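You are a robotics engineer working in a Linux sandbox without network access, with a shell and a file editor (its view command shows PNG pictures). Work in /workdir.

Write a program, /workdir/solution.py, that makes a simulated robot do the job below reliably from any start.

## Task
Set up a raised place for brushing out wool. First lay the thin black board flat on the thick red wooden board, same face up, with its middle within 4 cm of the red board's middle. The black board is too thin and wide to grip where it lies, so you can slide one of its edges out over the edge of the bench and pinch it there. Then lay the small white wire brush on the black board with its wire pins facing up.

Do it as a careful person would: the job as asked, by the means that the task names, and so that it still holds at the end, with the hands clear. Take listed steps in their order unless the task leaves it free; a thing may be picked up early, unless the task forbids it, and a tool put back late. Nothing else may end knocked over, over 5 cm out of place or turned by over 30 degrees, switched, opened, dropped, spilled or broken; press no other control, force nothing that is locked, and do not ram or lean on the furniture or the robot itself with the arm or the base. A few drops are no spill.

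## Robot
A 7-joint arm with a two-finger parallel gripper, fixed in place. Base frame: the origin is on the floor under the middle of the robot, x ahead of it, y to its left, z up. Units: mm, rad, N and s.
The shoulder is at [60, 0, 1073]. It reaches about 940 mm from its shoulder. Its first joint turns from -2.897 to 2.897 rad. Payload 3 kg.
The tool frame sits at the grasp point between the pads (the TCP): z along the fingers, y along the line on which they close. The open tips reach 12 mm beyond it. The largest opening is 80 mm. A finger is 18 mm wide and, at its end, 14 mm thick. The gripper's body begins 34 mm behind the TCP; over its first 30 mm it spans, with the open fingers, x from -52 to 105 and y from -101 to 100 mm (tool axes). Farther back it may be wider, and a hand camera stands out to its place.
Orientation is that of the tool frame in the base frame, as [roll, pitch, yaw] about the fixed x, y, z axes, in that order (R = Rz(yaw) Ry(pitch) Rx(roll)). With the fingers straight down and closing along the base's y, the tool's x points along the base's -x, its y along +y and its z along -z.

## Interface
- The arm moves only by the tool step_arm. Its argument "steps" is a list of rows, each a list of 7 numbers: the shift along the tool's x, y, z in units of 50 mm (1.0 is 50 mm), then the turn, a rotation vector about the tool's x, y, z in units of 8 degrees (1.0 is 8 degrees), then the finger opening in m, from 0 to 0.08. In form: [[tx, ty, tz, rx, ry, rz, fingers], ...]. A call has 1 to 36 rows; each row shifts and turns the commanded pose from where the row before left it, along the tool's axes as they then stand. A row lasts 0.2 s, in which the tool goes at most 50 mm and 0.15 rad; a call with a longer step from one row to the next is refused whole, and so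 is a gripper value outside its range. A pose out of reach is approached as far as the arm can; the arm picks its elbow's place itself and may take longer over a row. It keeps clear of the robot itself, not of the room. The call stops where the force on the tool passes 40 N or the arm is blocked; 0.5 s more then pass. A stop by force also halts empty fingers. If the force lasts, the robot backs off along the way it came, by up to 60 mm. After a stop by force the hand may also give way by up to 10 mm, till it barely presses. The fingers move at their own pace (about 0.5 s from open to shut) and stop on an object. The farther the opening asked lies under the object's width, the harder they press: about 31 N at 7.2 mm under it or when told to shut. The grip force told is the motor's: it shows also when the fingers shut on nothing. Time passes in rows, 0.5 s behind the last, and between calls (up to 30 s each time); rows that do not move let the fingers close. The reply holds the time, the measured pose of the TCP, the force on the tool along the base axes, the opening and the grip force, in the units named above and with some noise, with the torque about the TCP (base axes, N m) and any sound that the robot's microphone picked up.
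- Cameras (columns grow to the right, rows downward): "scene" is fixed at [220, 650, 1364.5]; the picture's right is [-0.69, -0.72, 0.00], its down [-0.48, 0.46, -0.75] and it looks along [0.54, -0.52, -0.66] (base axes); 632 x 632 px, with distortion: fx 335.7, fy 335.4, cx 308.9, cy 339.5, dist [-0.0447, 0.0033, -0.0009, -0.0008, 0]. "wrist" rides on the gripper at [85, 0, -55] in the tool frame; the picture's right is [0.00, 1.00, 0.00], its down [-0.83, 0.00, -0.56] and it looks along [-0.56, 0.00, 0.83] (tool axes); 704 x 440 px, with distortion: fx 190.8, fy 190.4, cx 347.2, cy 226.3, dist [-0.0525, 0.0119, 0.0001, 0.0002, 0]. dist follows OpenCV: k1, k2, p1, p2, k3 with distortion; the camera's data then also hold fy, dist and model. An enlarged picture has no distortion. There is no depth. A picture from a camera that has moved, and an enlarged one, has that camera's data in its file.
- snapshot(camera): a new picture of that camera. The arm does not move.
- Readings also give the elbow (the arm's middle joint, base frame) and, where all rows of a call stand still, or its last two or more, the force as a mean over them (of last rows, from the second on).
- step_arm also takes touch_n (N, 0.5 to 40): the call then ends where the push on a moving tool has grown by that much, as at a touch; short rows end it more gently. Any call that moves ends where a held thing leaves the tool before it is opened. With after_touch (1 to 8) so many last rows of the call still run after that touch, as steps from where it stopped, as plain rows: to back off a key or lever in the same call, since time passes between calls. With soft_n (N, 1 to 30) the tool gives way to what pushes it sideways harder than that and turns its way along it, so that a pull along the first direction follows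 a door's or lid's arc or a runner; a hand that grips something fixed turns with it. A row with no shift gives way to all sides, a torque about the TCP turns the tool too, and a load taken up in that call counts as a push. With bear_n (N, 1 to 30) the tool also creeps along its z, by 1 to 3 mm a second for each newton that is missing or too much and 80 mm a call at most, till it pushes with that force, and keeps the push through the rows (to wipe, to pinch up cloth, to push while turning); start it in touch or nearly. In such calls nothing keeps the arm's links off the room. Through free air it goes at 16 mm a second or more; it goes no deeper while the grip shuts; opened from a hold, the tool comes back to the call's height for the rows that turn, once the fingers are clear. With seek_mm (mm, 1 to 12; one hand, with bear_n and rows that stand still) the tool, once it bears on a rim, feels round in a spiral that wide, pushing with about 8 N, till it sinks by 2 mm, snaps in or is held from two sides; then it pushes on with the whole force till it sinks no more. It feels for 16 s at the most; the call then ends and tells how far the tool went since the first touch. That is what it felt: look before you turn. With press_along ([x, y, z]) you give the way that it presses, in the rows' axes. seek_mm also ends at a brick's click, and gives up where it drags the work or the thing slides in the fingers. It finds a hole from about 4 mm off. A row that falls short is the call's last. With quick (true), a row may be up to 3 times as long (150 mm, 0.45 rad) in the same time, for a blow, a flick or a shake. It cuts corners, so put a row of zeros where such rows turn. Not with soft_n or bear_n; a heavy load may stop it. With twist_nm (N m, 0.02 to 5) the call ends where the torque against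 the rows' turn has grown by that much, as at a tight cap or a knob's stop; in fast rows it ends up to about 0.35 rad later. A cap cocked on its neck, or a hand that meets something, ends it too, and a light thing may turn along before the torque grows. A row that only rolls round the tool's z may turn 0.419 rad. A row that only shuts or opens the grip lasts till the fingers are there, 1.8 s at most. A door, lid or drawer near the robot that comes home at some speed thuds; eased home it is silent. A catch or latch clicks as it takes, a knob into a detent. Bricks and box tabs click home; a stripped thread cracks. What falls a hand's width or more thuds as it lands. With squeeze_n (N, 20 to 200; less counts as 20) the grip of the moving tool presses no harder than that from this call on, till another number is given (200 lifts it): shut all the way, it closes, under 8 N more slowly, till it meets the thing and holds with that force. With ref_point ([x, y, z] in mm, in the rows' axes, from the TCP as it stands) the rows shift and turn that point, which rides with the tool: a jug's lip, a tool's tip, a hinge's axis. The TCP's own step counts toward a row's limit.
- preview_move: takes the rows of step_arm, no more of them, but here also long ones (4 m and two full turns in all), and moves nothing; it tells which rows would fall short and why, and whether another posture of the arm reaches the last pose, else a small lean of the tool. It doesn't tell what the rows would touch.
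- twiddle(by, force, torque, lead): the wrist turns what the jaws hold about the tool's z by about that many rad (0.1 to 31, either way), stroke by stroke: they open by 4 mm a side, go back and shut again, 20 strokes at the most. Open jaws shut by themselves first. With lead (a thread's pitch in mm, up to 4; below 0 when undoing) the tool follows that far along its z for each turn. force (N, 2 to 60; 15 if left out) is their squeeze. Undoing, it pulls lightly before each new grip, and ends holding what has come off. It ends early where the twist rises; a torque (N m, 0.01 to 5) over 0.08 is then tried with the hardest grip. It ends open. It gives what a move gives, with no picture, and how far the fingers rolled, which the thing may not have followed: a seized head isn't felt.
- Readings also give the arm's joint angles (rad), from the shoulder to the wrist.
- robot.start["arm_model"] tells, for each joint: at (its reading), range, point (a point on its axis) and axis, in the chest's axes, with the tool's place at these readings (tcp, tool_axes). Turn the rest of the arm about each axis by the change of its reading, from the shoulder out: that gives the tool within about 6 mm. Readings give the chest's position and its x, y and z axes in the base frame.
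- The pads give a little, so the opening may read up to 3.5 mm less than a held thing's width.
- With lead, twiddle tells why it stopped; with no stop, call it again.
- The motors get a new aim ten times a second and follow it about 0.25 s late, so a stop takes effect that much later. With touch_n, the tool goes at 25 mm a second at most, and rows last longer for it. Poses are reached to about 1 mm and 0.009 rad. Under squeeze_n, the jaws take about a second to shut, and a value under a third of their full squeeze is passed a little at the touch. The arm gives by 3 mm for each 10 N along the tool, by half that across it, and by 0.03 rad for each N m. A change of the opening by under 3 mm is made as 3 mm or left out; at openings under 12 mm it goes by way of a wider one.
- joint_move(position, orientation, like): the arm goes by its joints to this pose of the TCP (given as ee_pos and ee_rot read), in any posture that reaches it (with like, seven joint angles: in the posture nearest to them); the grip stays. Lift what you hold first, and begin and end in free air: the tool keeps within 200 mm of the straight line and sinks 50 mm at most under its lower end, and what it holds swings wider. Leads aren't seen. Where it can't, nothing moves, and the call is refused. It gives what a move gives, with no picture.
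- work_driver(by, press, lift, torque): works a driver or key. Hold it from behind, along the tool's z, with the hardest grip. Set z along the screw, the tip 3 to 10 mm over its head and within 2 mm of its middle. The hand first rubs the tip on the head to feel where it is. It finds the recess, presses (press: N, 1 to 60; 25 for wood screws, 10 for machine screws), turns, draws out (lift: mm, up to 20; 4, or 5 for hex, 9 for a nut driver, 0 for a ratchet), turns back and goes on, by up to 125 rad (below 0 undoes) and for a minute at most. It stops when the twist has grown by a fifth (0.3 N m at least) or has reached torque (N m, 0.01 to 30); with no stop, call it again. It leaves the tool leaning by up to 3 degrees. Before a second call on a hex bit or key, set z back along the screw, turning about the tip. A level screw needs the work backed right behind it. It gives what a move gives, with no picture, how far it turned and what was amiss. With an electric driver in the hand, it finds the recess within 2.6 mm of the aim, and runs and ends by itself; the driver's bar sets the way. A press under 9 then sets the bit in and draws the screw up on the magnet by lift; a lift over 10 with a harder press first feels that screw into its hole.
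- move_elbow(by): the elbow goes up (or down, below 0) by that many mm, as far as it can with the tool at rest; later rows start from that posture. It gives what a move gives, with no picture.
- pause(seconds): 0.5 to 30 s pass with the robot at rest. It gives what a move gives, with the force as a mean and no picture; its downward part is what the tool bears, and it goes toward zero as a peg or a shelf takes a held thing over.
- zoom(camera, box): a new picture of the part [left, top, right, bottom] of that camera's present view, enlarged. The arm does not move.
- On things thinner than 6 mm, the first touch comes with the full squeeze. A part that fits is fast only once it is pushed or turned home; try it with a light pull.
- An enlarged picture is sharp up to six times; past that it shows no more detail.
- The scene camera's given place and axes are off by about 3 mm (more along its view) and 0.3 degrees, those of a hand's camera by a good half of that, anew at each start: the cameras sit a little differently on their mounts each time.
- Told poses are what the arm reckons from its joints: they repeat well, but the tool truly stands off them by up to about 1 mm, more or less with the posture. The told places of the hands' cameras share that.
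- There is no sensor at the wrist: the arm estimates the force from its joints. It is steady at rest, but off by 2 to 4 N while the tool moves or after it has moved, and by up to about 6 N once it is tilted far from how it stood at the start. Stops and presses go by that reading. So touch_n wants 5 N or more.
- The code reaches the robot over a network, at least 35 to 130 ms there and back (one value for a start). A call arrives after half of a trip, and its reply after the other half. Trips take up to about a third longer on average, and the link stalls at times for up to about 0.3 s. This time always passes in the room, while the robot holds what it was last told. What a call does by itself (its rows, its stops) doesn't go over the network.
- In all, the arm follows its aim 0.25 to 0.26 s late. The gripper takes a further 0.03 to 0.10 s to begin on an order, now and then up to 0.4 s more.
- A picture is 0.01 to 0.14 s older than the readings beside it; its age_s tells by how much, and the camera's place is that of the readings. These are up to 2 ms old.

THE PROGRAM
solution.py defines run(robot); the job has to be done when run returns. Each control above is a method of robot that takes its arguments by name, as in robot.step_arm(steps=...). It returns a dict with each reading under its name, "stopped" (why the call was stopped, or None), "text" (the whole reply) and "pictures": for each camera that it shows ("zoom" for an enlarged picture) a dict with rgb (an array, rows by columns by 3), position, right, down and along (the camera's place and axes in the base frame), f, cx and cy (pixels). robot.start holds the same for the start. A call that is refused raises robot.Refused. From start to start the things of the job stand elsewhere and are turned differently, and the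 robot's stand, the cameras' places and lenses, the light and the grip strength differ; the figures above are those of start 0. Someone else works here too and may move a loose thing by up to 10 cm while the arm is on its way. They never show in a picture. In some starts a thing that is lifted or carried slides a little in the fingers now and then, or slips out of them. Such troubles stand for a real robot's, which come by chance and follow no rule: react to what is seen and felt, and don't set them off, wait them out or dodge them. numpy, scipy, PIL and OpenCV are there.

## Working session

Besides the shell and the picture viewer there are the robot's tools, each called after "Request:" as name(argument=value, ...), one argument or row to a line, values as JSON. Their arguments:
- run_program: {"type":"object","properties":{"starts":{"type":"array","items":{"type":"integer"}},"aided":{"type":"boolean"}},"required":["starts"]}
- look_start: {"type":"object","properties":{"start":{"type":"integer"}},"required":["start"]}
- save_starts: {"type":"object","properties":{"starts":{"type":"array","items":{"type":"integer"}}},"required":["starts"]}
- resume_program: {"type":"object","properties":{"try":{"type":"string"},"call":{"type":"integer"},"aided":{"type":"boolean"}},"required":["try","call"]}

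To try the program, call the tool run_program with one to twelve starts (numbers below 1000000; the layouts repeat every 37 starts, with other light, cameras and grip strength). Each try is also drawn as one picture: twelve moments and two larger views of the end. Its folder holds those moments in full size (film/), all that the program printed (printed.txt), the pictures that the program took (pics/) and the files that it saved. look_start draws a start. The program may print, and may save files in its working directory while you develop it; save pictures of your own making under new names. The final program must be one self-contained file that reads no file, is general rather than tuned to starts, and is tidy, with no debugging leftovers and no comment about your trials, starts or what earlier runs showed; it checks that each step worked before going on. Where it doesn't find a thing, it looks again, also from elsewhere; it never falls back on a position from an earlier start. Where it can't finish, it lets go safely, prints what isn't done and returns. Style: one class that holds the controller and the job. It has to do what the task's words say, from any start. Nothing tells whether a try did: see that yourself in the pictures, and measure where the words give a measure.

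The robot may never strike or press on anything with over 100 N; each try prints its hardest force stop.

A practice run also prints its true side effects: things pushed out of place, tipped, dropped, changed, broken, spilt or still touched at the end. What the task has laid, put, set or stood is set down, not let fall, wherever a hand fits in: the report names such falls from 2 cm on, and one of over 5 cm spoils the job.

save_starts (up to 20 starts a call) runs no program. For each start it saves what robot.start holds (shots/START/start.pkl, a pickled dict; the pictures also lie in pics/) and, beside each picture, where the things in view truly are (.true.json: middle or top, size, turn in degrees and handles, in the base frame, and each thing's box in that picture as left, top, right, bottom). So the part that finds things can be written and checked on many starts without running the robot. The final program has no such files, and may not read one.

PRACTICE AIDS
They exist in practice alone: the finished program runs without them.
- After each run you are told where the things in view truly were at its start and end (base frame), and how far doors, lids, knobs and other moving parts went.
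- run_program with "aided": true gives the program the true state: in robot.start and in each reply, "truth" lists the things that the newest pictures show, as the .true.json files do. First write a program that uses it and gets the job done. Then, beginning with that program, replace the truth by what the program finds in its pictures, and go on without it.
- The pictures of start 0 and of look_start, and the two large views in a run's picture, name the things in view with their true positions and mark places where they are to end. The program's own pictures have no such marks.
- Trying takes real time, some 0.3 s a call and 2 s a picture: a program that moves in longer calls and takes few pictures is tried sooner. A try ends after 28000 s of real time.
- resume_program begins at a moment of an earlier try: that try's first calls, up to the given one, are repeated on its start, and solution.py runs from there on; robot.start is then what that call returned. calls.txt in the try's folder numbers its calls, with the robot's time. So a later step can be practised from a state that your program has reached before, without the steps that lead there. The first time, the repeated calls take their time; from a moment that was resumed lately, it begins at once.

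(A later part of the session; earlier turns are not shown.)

Request:
run_program(
  starts=[1023,1024,1025,1026,1027,1028,1029,1030,1031,1032,1033,1034],
)

```text
start 1023: the program ran to its end; ended at 99 s after 54 calls; force stops 0; side effects: none; picture: runs/030_start1023/film.png
truly, at the start (base frame, mm): black sorting board middle [629.0, 205.0, 803.0], turned -45.0 degrees; red wooden board middle [424.0, 453.0, 809.0], turned 45.0 degrees; wire slicker brush middle [739.0, 435.0, 812.0], turned 45.0 degrees; card drawer middle [736.0, 227.0, 695.0], slid to 0.0 (shut 0.0, open 300.0)
truly, at the end (base frame, mm): black sorting board middle [424.0, 453.0, 821.0], turned -45.0 degrees; red wooden board middle [424.0, 453.0, 809.0], turned 45.0 degrees; wire slicker brush middle [422.0, 450.0, 837.0], turned 45.0 degrees; cross-tip screwdriver middle [480.0, 635.0, 813.0], turned -41.0 degrees; thin gap gauge middle [518.0, 688.0, 807.0], turned -48.0 degrees; hand brush middle [562.0, 817.0, 839.0], turned -39.0 degrees; wool scale tare button middle [317.0, 811.0, 819.0], slid to -0.0 (shut 0.0, open 2.0)
truly, parts that move: card drawer slides from 0 (shut) to 300 (open) mm: 0 at the start, 0 to 0 on the way, 0 at the end; tool drawer slides from 0 (shut) to 300 (open) mm: 0 at the start, 0 to 0 on the way, 0 at the end; wool scale tare button slides from 0 (shut) to 2 (open) mm: -0 at the start, -0 to -0 on the way, -0 at the end; small drum turns from 0 (shut) to 360 (open) degrees: 0 at the start, 0 to 0 on the way, 0 at the end; pulley side bearing block slides from -2 (shut) to 4 (open) mm: 0.1 at the start, 0.1 to 0.1 on the way, 0.1 at the end; pulley side rear cap screw turns from 0 (shut) to 360 (open) degrees: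 -0 at the start, -0 to -0 on the way, -0 at the end; pulley side front block screw turns from 0 (shut) to 360 (open) degrees: -0 at the start, -0 to -0 on the way, -0 at the end
Done.

start 1024: the program ran to its end; ended at 100 s after 56 calls; force stops 0; side effects: none; picture: runs/030_start1024/film.png
truly, at the start (base frame, mm): black sorting board middle [559.0, 205.0, 803.0], turned -45.0 degrees; red wooden board middle [353.0, 453.0, 809.0], turned 45.0 degrees; wire slicker brush middle [668.0, 435.0, 812.0], turned 45.0 degrees
truly, at the end (base frame, mm): black sorting board middle [353.0, 453.0, 821.0], turned -45.0 degrees; red wooden board middle [353.0, 453.0, 809.0], turned 45.0 degrees; wire slicker brush middle [354.0, 453.0, 837.0], turned 45.0 degrees; cross-tip screwdriver middle [409.0, 636.0, 813.0], turned -41.0 degrees; thin gap gauge middle [447.0, 688.0, 807.0], turned -48.0 degrees; tool drawer middle [311.0, 580.0, 695.0], slid to 0.0 (shut 0.0, open 300.0); hand brush middle [491.0, 817.0, 839.0], turned -39.0 degrees; wool scale tare button middle [246.0, 811.0, 819.0], slid to -0.0 (shut 0.0, open 2.0)
truly, parts that move: tool drawer slides from 0 (shut) to 300 (open) mm: 0 at the start, 0 to 0 on the way, 0 at the end; wool scale tare button slides from 0 (shut) to 2 (open) mm: -0 at the start, -0 to -0 on the way, -0 at the end; card drawer slides from 0 (shut) to 300 (open) mm: 0 at the start, 0 to 0 on the way, 0 at the end; small drum turns from 0 (shut) to 360 (open) degrees: 0 at the start, 0 to 0 on the way, 0 at the end; wing drawer slides from 0 (shut) to 300 (open) mm: 0 at the start, 0 to 0 on the way, 0 at the end; pulley side bearing block slides from -2 (shut) to 4 (open) mm: 0.1 at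 the start, 0.1 to 0.1 on the way, 0.1 at the end; pulley side front block screw turns from 0 (shut) to 360 (open) degrees: -0 at the start, -0 to -0 on the way, -0 at the end
Done.

start 1025: the program ran to its end; ended at 104 s after 60 calls; force stops 0; side effects: none; picture: runs/030_start1025/film.png
truly, at the start (base frame, mm): black sorting board middle [629.0, 64.0, 803.0], turned -45.0 degrees; red wooden board middle [424.0, 311.0, 809.0], turned 45.0 degrees; wire slicker brush middle [739.0, 293.0, 812.0], turned 45.0 degrees; cross-tip screwdriver middle [480.0, 494.0, 813.0], turned -41.0 degrees; thin gap gauge middle [518.0, 547.0, 807.0], turned -48.0 degrees
truly, at the end (base frame, mm): black sorting board middle [426.0, 313.0, 821.0], turned -45.0 degrees; red wooden board middle [424.0, 311.0, 809.0], turned 45.0 degrees; wire slicker brush middle [426.0, 316.0, 837.0], turned 45.0 degrees; cross-tip screwdriver middle [480.0, 494.0, 813.0], turned -41.0 degrees; thin gap gauge middle [518.0, 547.0, 807.0], turned -48.0 degrees; hand brush middle [562.0, 675.0, 839.0], turned -39.0 degrees; wool scale tare button middle [317.0, 670.0, 819.0], slid to -0.0 (shut 0.0, open 2.0)
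truly, parts that move: wool scale tare button slides from 0 (shut) to 2 (open) mm: -0 at the start, -0 to -0 on the way, -0 at the end; small drum turns from 0 (shut) to 360 (open) degrees: 0 at the start, 0 to 0 on the way, 0 at the end; pulley side front block screw turns from 0 (shut) to 360 (open) degrees: -0 at the start, -0 to -0 on the way, -0 at the end; tool drawer slides from 0 (shut) to 300 (open) mm: 0 at the start, 0 to 0 on the way, 0 at the end; card drawer slides from 0 (shut) to 300 (open) mm: 0 at the start, 0 to 0 on the way, 0 at the end; pulley side bearing block slides from -2 (shut) to 4 (open) mm: 0.1 at the start, 0.1 to 0.1 on the way, 0.1 at the end; pulley side rear block screw turns from 0 (shut) to 360 (open) degrees: -0 at the start, -0 to -0 on the way, -0 at the end
Done.

start 1026: the program ran to its end; ended at 134 s after 83 calls; force stops 0; side effects: none; picture: runs/030_start1026/film.png
truly, at the start (base frame, mm): black sorting board middle [488.0, 205.0, 803.0], turned -45.0 degrees; red wooden board middle [283.0, 453.0, 809.0], turned 45.0 degrees; wire slicker brush middle [598.0, 435.0, 812.0], turned 45.0 degrees; cross-tip screwdriver middle [338.0, 635.0, 813.0], turned -41.0 degrees
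truly, at the end (base frame, mm): black sorting board middle [285.0, 450.0, 821.0], turned -45.0 degrees; red wooden board middle [283.0, 453.0, 809.0], turned 45.0 degrees; wire slicker brush middle [296.0, 458.0, 837.0], turned 47.0 degrees; cross-tip screwdriver middle [338.0, 635.0, 813.0], turned -41.0 degrees; thin gap gauge middle [377.0, 688.0, 807.0], turned -48.0 degrees; hand brush middle [421.0, 817.0, 839.0], turned -39.0 degrees; wool scale tare button middle [176.0, 811.0, 819.0], slid to -0.0 (shut 0.0, open 2.0)
truly, parts that move: wool scale tare button slides from 0 (shut) to 2 (open) mm: -0 at the start, -0 to -0 on the way, -0 at the end; pulley side front cap screw turns from 0 (shut) to 360 (open) degrees: -0 at the start, -0 to -0 on the way, -0 at the end; pulley side rear cap screw turns from 0 (shut) to 360 (open) degrees: -0 at the start, -0 to -0 on the way, -0 at the end; small drum turns from 0 (shut) to 360 (open) degrees: 0 at the start, 0 to 0 on the way, 0 at the end; front cap screw turns from 0 (shut) to 360 (open) degrees: -0 at the start, -0 to -0 on the way, -0 at the end; tool drawer slides from 0 (shut) to 300 (open) mm: 0 at the start, 0 to 0 on the way, 0 at the end; card drawer slides from 0 (shut) to 300 (open) mm: 0 at the start, 0 to 0 on the way, 0 at the end; pulley side front block screw turns from 0 (shut) to 360 (open) degrees: -0 at the start, -0 to -0 on the way, -0 at the end
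Done.

start 1027: the program ran to its end; ended at 108 s after 66 calls; force stops 0; side effects: none; picture: runs/030_start1027/film.png
truly, at the start (base frame, mm): black sorting board middle [488.0, 134.0, 803.0], turned -45.0 degrees; red wooden board middle [283.0, 382.0, 809.0], turned 45.0 degrees; wire slicker brush middle [598.0, 364.0, 812.0], turned 45.0 degrees; card drawer middle [594.0, 156.0, 695.0], slid to 0.0 (shut 0.0, open 300.0); cross-tip screwdriver middle [338.0, 565.0, 813.0], turned -41.0 degrees
truly, at the end (base frame, mm): black sorting board middle [283.0, 378.0, 821.0], turned -45.0 degrees; red wooden board middle [283.0, 382.0, 809.0], turned 45.0 degrees; wire slicker brush middle [283.0, 373.0, 837.0], turned 45.0 degrees; cross-tip screwdriver middle [338.0, 565.0, 813.0], turned -41.0 degrees; thin gap gauge middle [377.0, 617.0, 807.0], turned -48.0 degrees; tool drawer middle [241.0, 509.0, 695.0], slid to 0.0 (shut 0.0, open 300.0); hand brush middle [421.0, 746.0, 839.0], turned -39.0 degrees; wool scale tare button middle [176.0, 740.0, 819.0], slid to -0.0 (shut 0.0, open 2.0)
truly, parts that move: card drawer slides from 0 (shut) to 300 (open) mm: 0 at the start, 0 to 0 on the way, 0 at the end; tool drawer slides from 0 (shut) to 300 (open) mm: 0 at the start, 0 to 0 on the way, 0 at the end; wool scale tare button slides from 0 (shut) to 2 (open) mm: -0 at the start, -0 to -0 on the way, -0 at the end; small drum turns from 0 (shut) to 360 (open) degrees: 0 at the start, 0 to 0 on the way, 0 at the end; wing drawer slides from 0 (shut) to 300 (open) mm: 0 at the start, 0 to 0 on the way, 0 at the end; pulley side rear cap screw turns from 0 (shut) to 360 (open) degrees: -0 at the start, -0 to -0 on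 the way, -0 at the end; pulley side front block screw turns from 0 (shut) to 360 (open) degrees: -0 at the start, -0 to -0 on the way, -0 at the end; pulley side bearing block slides from -2 (shut) to 4 (open) mm: 0.1 at the start, 0.1 to 0.1 on the way, 0.1 at the end
Done.

start 1028: the program ran to its end; ended at 102 s after 54 calls; force stops 0; side effects: none; picture: runs/030_start1028/film.png
truly, at the start (base frame, mm): black sorting board middle [559.0, 134.0, 803.0], turned -45.0 degrees; red wooden board middle [354.0, 382.0, 809.0], turned 45.0 degrees; wire slicker brush middle [668.0, 364.0, 812.0], turned 45.0 degrees; cross-tip screwdriver middle [409.0, 565.0, 813.0], turned -41.0 degrees
truly, at the end (base frame, mm): black sorting board middle [350.0, 381.0, 821.0], turned -45.0 degrees; red wooden board middle [354.0, 382.0, 809.0], turned 45.0 degrees; wire slicker brush middle [351.0, 376.0, 837.0], turned 45.0 degrees; cross-tip screwdriver middle [409.0, 565.0, 813.0], turned -41.0 degrees; thin gap gauge middle [447.0, 617.0, 807.0], turned -48.0 degrees; hand brush middle [492.0, 746.0, 839.0], turned -39.0 degrees; wool scale tare button middle [247.0, 740.0, 819.0], slid to -0.0 (shut 0.0, open 2.0)
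truly, parts that move: wool scale tare button slides from 0 (shut) to 2 (open) mm: -0 at the start, -0 to -0 on the way, -0 at the end; small drum turns from 0 (shut) to 360 (open) degrees: 0 at the start, 0 to 0 on the way, 0 at the end; tool drawer slides from 0 (shut) to 300 (open) mm: 0 at the start, 0 to 0 on the way, 0 at the end; card drawer slides from 0 (shut) to 300 (open) mm: 0 at the start, 0 to 0 on the way, 0 at the end; pulley side bearing block slides from -2 (shut) to 4 (open) mm: 0.1 at the start, 0.1 to 0.1 on the way, 0.1 at the end; pulley side rear cap screw turns from 0 (shut) to 360 (open) degrees: -0 at the start, -0 to -0 on the way, -0 at the end; pulley side front block screw turns from 0 (shut) to 360 (open) degrees: -0 at the start, -0 to -0 on the way, -0 at the end; pulley side rear block screw turns from 0 (shut) to 360 (open) degrees: -0 at the start, -0 to -0 on the way, -0 at the end
Done.

start 1029: the program ran to its end; ended at 165 s after 97 calls; force stops 0; side effects: none; picture: runs/030_start1029/film.png
truly, at the start (base frame, mm): black sorting board middle [488.0, 134.0, 803.0], turned -45.0 degrees; red wooden board middle [283.0, 382.0, 809.0], turned 45.0 degrees; wire slicker brush middle [598.0, 364.0, 812.0], turned 45.0 degrees
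truly, at the end (base frame, mm): black sorting board middle [283.0, 381.0, 821.0], turned -45.0 degrees; red wooden board middle [283.0, 382.0, 809.0], turned 45.0 degrees; wire slicker brush middle [284.0, 382.0, 837.0], turned 46.0 degrees; cross-tip screwdriver middle [338.0, 565.0, 813.0], turned -41.0 degrees; thin gap gauge middle [377.0, 617.0, 807.0], turned -48.0 degrees; hand brush middle [421.0, 746.0, 839.0], turned -39.0 degrees; wool scale tare button middle [176.0, 740.0, 819.0], slid to -0.0 (shut 0.0, open 2.0)
truly, parts that move: tool drawer slides from 0 (shut) to 300 (open) mm: 0 at the start, 0 to 0 on the way, 0 at the end; small drum turns from 0 (shut) to 360 (open) degrees: 0 at the start, 0 to 0 on the way, 0 at the end; pulley side front block screw turns from 0 (shut) to 360 (open) degrees: -0 at the start, -0 to -0 on the way, -0 at the end; card drawer slides from 0 (shut) to 300 (open) mm: 0 at the start, 0 to 0 on the way, 0 at the end; wool scale tare button slides from 0 (shut) to 2 (open) mm: -0 at the start, -0 to -0 on the way, -0 at the end; pulley side bearing block slides from -2 (shut) to 4 (open) mm: 0.1 at the start, 0.1 to 0.1 on the way, 0.1 at the end; pulley side rear block screw turns from 0 (shut) to 360 (open) degrees: -0 at the start, -0 to -0 on the way, -0 at the end; large drum turns from 0 (shut) to 360 (open) degrees: 0 at the start, 0 to 0 on the way, 0 at the end
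Done.

start 1030: the program ran to its end; ended at 94 s after 54 calls; force stops 0; side effects: none; picture: runs/030_start1030/film.png
truly, at the start (base frame, mm): black sorting board middle [594.0, 170.0, 803.0], turned -45.0 degrees; red wooden board middle [389.0, 417.0, 809.0], turned 45.0 degrees; wire slicker brush middle [704.0, 400.0, 812.0], turned 45.0 degrees; cross-tip screwdriver middle [445.0, 600.0, 813.0], turned -41.0 degrees; tool drawer middle [347.0, 545.0, 695.0], slid to 0.0 (shut 0.0, open 300.0)
truly, at the end (base frame, mm): black sorting board middle [389.0, 417.0, 821.0], turned -45.0 degrees; red wooden board middle [389.0, 417.0, 809.0], turned 45.0 degrees; wire slicker brush middle [388.0, 418.0, 837.0], turned 44.0 degrees; cross-tip screwdriver middle [445.0, 600.0, 813.0], turned -41.0 degrees; thin gap gauge middle [483.0, 653.0, 807.0], turned -48.0 degrees; hand brush middle [527.0, 781.0, 839.0], turned -39.0 degrees; wool scale tare button middle [282.0, 776.0, 819.0], slid to -0.0 (shut 0.0, open 2.0)
truly, parts that move: tool drawer slides from 0 (shut) to 300 (open) mm: 0 at the start, 0 to 0 on the way, 0 at the end; wool scale tare button slides from 0 (shut) to 2 (open) mm: -0 at the start, -0 to -0 on the way, -0 at the end; pulley side front cap screw turns from 0 (shut) to 360 (open) degrees: -0 at the start, -0 to -0 on the way, -0 at the end; pulley side rear cap screw turns from 0 (shut) to 360 (open) degrees: -0 at the start, -0 to -0 on the way, -0 at the end; small drum turns from 0 (shut) to 360 (open) degrees: 0 at the start, 0 to 0 on the way, 0 at the end; pulley side front block screw turns from 0 (shut) to 360 (open) degrees: -0 at the start, -0 to -0 on the way, -0 at the end; card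 drawer slides from 0 (shut) to 300 (open) mm: 0 at the start, 0 to 0 on the way, 0 at the end; pulley side bearing block slides from -2 (shut) to 4 (open) mm: 0.1 at the start, 0.1 to 0.1 on the way, 0.1 at the end
Done.

start 1031: the program ran to its end; ended at 142 s after 84 calls; force stops 0; side effects: none; picture: runs/030_start1031/film.png
truly, at the start (base frame, mm): black sorting board middle [559.0, 134.0, 803.0], turned -45.0 degrees; red wooden board middle [354.0, 382.0, 809.0], turned 45.0 degrees; wire slicker brush middle [668.0, 364.0, 812.0], turned 45.0 degrees; cross-tip screwdriver middle [409.0, 565.0, 813.0], turned -41.0 degrees; thin gap gauge middle [447.0, 617.0, 807.0], turned -48.0 degrees; tool drawer middle [311.0, 509.0, 695.0], slid to 0.0 (shut 0.0, open 300.0); hand brush middle [492.0, 746.0, 839.0], turned -39.0 degrees; wool scale tare button middle [247.0, 740.0, 819.0], slid to -0.0 (shut 0.0, open 2.0)
truly, at the end (base frame, mm): black sorting board middle [353.0, 382.0, 821.0], turned -45.0 degrees; red wooden board middle [354.0, 382.0, 809.0], turned 45.0 degrees; wire slicker brush middle [353.0, 382.0, 837.0], turned 47.0 degrees; cross-tip screwdriver middle [409.0, 565.0, 813.0], turned -41.0 degrees; thin gap gauge middle [447.0, 617.0, 807.0], turned -48.0 degrees; tool drawer middle [311.0, 509.0, 695.0], slid to 0.0 (shut 0.0, open 300.0); hand brush middle [492.0, 746.0, 839.0], turned -39.0 degrees; wool scale tare button middle [247.0, 740.0, 819.0], slid to -0.0 (shut 0.0, open 2.0)
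truly, parts that move: tool drawer slides from 0 (shut) to 300 (open) mm: 0 at the start, 0 to 0 on the way, 0 at the end; wool scale tare button slides from 0 (shut) to 2 (open) mm: -0 at the start, -0 to -0 on the way, -0 at the end; card drawer slides from 0 (shut) to 300 (open) mm: 0 at the start, 0 to 0 on the way, 0 at the end; small drum turns from 0 (shut) to 360 (open) degrees: 0 at the start, 0 to 0 on the way, 0 at the end; wing drawer slides from 0 (shut) to 300 (open) mm: 0 at the start, 0 to 0 on the way, 0 at the end; pulley side front block screw turns from 0 (shut) to 360 (open) degrees: -0 at the start, -0 to -0 on the way, -0 at the end; pulley side bearing block slides from -2 (shut) to 4 (open) mm: 0.1 at the start, 0.1 to 0.1 on the way, 0.1 at the end; large drum turns from 0 (shut) to 360 (open) degrees: 0 at the start, 0 to 0 on the way, 0 at the end
Done.

start 1032: the program ran to its end; ended at 95 s after 54 calls; force stops 0; side effects: none; picture: runs/030_start1032/film.png
truly, at the start (base frame, mm): black sorting board middle [559.0, 64.0, 803.0], turned -45.0 degrees; red wooden board middle [353.0, 311.0, 809.0], turned 45.0 degrees; wire slicker brush middle [668.0, 294.0, 812.0], turned 45.0 degrees
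truly, at the end (base frame, mm): black sorting board middle [352.0, 311.0, 821.0], turned -45.0 degrees; red wooden board middle [353.0, 311.0, 809.0], turned 45.0 degrees; wire slicker brush middle [352.0, 310.0, 837.0], turned 45.0 degrees; cross-tip screwdriver middle [409.0, 494.0, 813.0], turned -41.0 degrees; thin gap gauge middle [447.0, 547.0, 807.0], turned -48.0 degrees; hand brush middle [491.0, 675.0, 839.0], turned -39.0 degrees; wool scale tare button middle [246.0, 670.0, 819.0], slid to -0.0 (shut 0.0, open 2.0)
truly, parts that move: tool drawer slides from 0 (shut) to 300 (open) mm: 0 at the start, 0 to 0 on the way, 0 at the end; wool scale tare button slides from 0 (shut) to 2 (open) mm: -0 at the start, -0 to -0 on the way, -0 at the end; pulley side front cap screw turns from 0 (shut) to 360 (open) degrees: -0 at the start, -0 to -0 on the way, -0 at the end; pulley side rear cap screw turns from 0 (shut) to 360 (open) degrees: -0 at the start, -0 to -0 on the way, -0 at the end; small drum turns from 0 (shut) to 360 (open) degrees: 0 at the start, 0 to 0 on the way, 0 at the end; pulley side front block screw turns from 0 (shut) to 360 (open) degrees: -0 at the start, -0 to -0 on the way, -0 at the end; card drawer slides from 0 (shut) to 300 (open) mm: 0 at the start, 0 to 0 on the way, 0 at the end; pulley side bearing block slides from -2 (shut) to 4 (open) mm: 0.1 at the start, 0.1 to 0.1 on the way, 0.1 at the end
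Done.

start 1033: the program ran to its end; ended at 114 s after 69 calls; force stops 0; side effects: none; picture: runs/030_start1033/film.png
truly, at the start (base frame, mm): black sorting board middle [559.0, 134.0, 803.0], turned -45.0 degrees; red wooden board middle [354.0, 382.0, 809.0], turned 45.0 degrees; wire slicker brush middle [668.0, 364.0, 812.0], turned 45.0 degrees; card drawer middle [665.0, 156.0, 695.0], slid to 0.0 (shut 0.0, open 300.0)
truly, at the end (base frame, mm): black sorting board middle [353.0, 381.0, 821.0], turned -45.0 degrees; red wooden board middle [354.0, 382.0, 809.0], turned 45.0 degrees; wire slicker brush middle [353.0, 380.0, 837.0], turned 46.0 degrees; cross-tip screwdriver middle [409.0, 565.0, 813.0], turned -41.0 degrees; thin gap gauge middle [447.0, 617.0, 807.0], turned -48.0 degrees; hand brush middle [492.0, 746.0, 839.0], turned -39.0 degrees; wool scale tare button middle [247.0, 740.0, 819.0], slid to -0.0 (shut 0.0, open 2.0)
truly, parts that move: card drawer slides from 0 (shut) to 300 (open) mm: 0 at the start, 0 to 0 on the way, 0 at the end; wool scale tare button slides from 0 (shut) to 2 (open) mm: -0 at the start, -0 to -0 on the way, -0 at the end; small drum turns from 0 (shut) to 360 (open) degrees: 0 at the start, 0 to 0 on the way, 0 at the end; pulley side front block screw turns from 0 (shut) to 360 (open) degrees: -0 at the start, -0 to -0 on the way, -0 at the end; tool drawer slides from 0 (shut) to 300 (open) mm: 0 at the start, 0 to 0 on the way, 0 at the end; pulley side bearing block slides from -2 (shut) to 4 (open) mm: 0.1 at the start, 0.1 to 0.1 on the way, 0.1 at the end; pulley side rear block screw turns from 0 (shut) to 360 (open) degrees: -0 at the start, -0 to -0 on the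 way, -0 at the end; large drum turns from 0 (shut) to 360 (open) degrees: 0 at the start, 0 to 0 on the way, 0 at the end
Done.

start 1034: the program ran to its end; ended at 106 s after 63 calls; force stops 0; side effects: none; picture: runs/030_start1034/film.png
truly, at the start (base frame, mm): black sorting board middle [700.0, 134.0, 803.0], turned -45.0 degrees; red wooden board middle [495.0, 382.0, 809.0], turned 45.0 degrees; wire slicker brush middle [810.0, 364.0, 812.0], turned 45.0 degrees
truly, at the end (base frame, mm): black sorting board middle [497.0, 384.0, 821.0], turned -45.0 degrees; red wooden board middle [495.0, 382.0, 809.0], turned 45.0 degrees; wire slicker brush middle [498.0, 383.0, 837.0], turned 46.0 degrees; cross-tip screwdriver middle [551.0, 565.0, 813.0], turned -41.0 degrees; thin gap gauge middle [589.0, 617.0, 807.0], turned -48.0 degrees; tool drawer middle [453.0, 509.0, 695.0], slid to 0.0 (shut 0.0, open 300.0); hand brush middle [633.0, 746.0, 839.0], turned -39.0 degrees; wool scale tare button middle [388.0, 740.0, 819.0], slid to -0.0 (shut 0.0, open 2.0)
truly, parts that move: tool drawer slides from 0 (shut) to 300 (open) mm: 0 at the start, 0 to 0 on the way, 0 at the end; wool scale tare button slides from 0 (shut) to 2 (open) mm: -0 at the start, -0 to -0 on the way, -0 at the end; card drawer slides from 0 (shut) to 300 (open) mm: 0 at the start, 0 to 0 on the way, 0 at the end; small drum turns from 0 (shut) to 360 (open) degrees: 0 at the start, 0 to 0 on the way, 0 at the end; wing drawer slides from 0 (shut) to 300 (open) mm: 0 at the start, 0 to 0 on the way, 0 at the end; pulley side rear cap screw turns from 0 (shut) to 360 (open) degrees: -0 at the start, -0 to -0 on the way, -0 at the end; pulley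 side front block screw turns from 0 (shut) to 360 (open) degrees: -0 at the start, -0 to -0 on the way, -0 at the end; pulley side bearing block slides from -2 (shut) to 4 (open) mm: 0.1 at the start, 0.1 to 0.1 on the way, 0.1 at the end
Done.
```

View /workdir/runs/030_start1029/film.png

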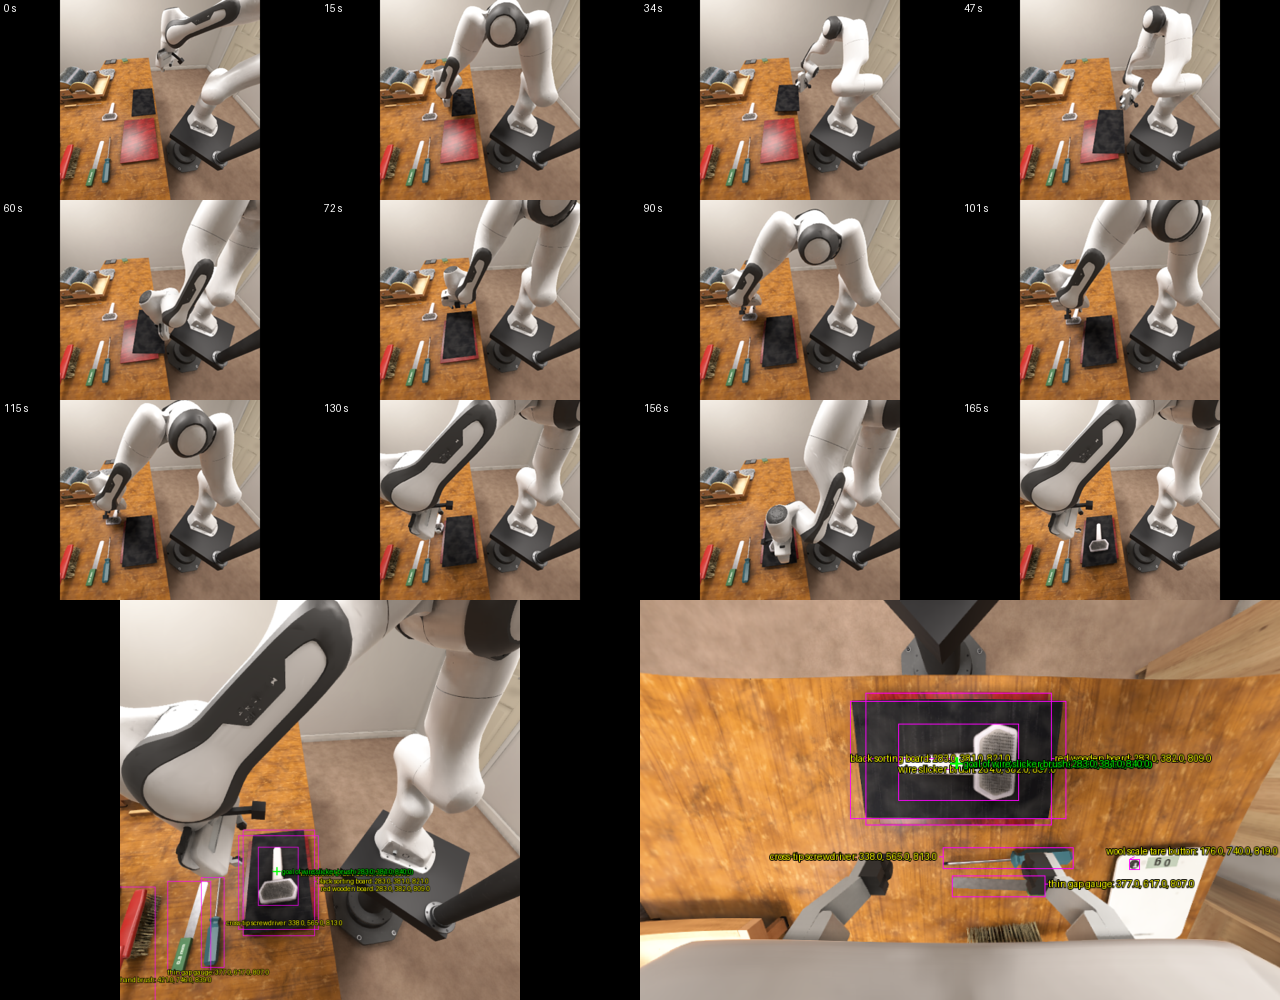

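```bash
cd /workdir && cut -c1-170 runs/030_start1029/calls.txt | head -100; ls runs/030_start1029 runs/030_start1029/pics
```

```text
1 3.8 s joint_move
2 3.8 s snapshot
3 6.1 s step_arm
4 6.2 s snapshot
5 8.2 s step_arm
6 8.3 s snapshot
7 9.6 s step_arm
8 15.2 s step_arm
9 16.0 s step_arm
10 18.4 s step_arm
11 19.2 s step_arm
12 20.1 s step_arm
13 21.9 s step_arm
14 22.0 s snapshot
15 26.4 s joint_move
16 28.0 s step_arm
17 29.7 s step_arm
18 31.1 s step_arm
19 32.7 s step_arm
20 34.1 s step_arm
21 40.5 s step_arm
22 43.0 s step_arm
23 45.3 s step_arm
24 46.8 s step_arm
25 49.0 s step_arm
26 50.5 s step_arm
27 53.5 s joint_move
28 53.5 s snapshot
29 55.9 s step_arm
30 55.9 s snapshot
31 57.2 s step_arm
32 59.8 s step_arm
33 62.3 s step_arm
34 63.1 s step_arm
35 64.1 s step_arm
36 65.7 s step_arm
37 65.8 s snapshot
38 69.4 s joint_move
39 70.4 s step_arm
40 70.5 s snapshot
41 71.7 s step_arm
42 74.3 s step_arm
43 76.1 s step_arm
44 76.9 s step_arm
45 78.3 s step_arm
46 81.5 s joint_move
47 81.5 s snapshot
48 83.9 s step_arm
49 84.0 s snapshot
50 87.2 s joint_move
51 88.4 s step_arm
52 88.5 s snapshot
53 90.0 s step_arm
54 90.1 s snapshot
55 94.1 s step_arm
56 95.5 s step_arm
57 96.9 s step_arm
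58 98.5 s step_arm
59 100.0 s step_arm
60 101.2 s step_arm
61 102.2 s step_arm
62 104.7 s joint_move
63 104.8 s snapshot
64 108.3 s step_arm
65 108.3 s snapshot
66 112.5 s joint_move
67 113.7 s step_arm
68 113.8 s snapshot
69 115.1 s step_arm
70 115.2 s snapshot
71 119.2 s step_arm
72 120.6 s step_arm
73 122.0 s step_arm
74 123.5 s step_arm
75 125.1 s step_arm
76 126.3 s step_arm
77 127.3 s step_arm
78 129.9 s joint_move
79 130.0 s snapshot
80 135.7 s joint_move
81 136.7 s step_arm
82 136.7 s snapshot
83 138.2 s step_arm
84 138.2 s snapshot
85 142.3 s step_arm
86 143.7 s step_arm
87 145.1 s step_arm
88 146.4 s step_arm
89 149.2 s step_arm
90 152.0 s step_arm
91 152.8 s step_arm
92 155.6 s step_arm
93 157.4 s step_arm
94 158.6 s step_arm
95 159.8 s step_arm
96 164.7 s joint_move
97 164.7 s snapshot
runs/030_start1029:
calls.txt
film
film.png
pics
printed.txt
solution.py

runs/030_start1029/pics:
000_scene.json
000_scene.png
000_wrist.json
000_wrist.png
002_wrist.json
002_wrist.png
005_wrist.json
005_wrist.png
007_wrist.json
007_wrist.png
017_wrist.json
017_wrist.png
036_wrist.json
036_wrist.png
038_wrist.json
038_wrist.png
047_wrist.json
047_wrist.png
050_wrist.json
050_wrist.png
059_wrist.json
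059_wrist.png
062_wrist.json
062_wrist.png
065_wrist.json
065_wrist.png
068_wrist.json
068_wrist.png
079_wrist.json
079_wrist.png
082_wrist.json
082_wrist.png
085_wrist.json
085_wrist.png
088_wrist.json
088_wrist.png
099_wrist.json
099_wrist.png
102_wrist.json
102_wrist.png
105_wrist.json
105_wrist.png
121_wrist.json
121_wrist.png
```

```bash
cd /workdir && python3 -c "
from PIL import Image
fs=['062','068','079','082','088','099','102','105','121']
ims=[Image.open(f'runs/030_start1029/pics/{f}_wrist.png').resize((528,330)) for f in fs]
W=Image.new('RGB',(528*3,330*3))
for i,im in enumerate(ims): W.paste(im,((i%3)*528,(i//3)*330))
W.save('tmp_m.png')"
```

```text
(no output)
```

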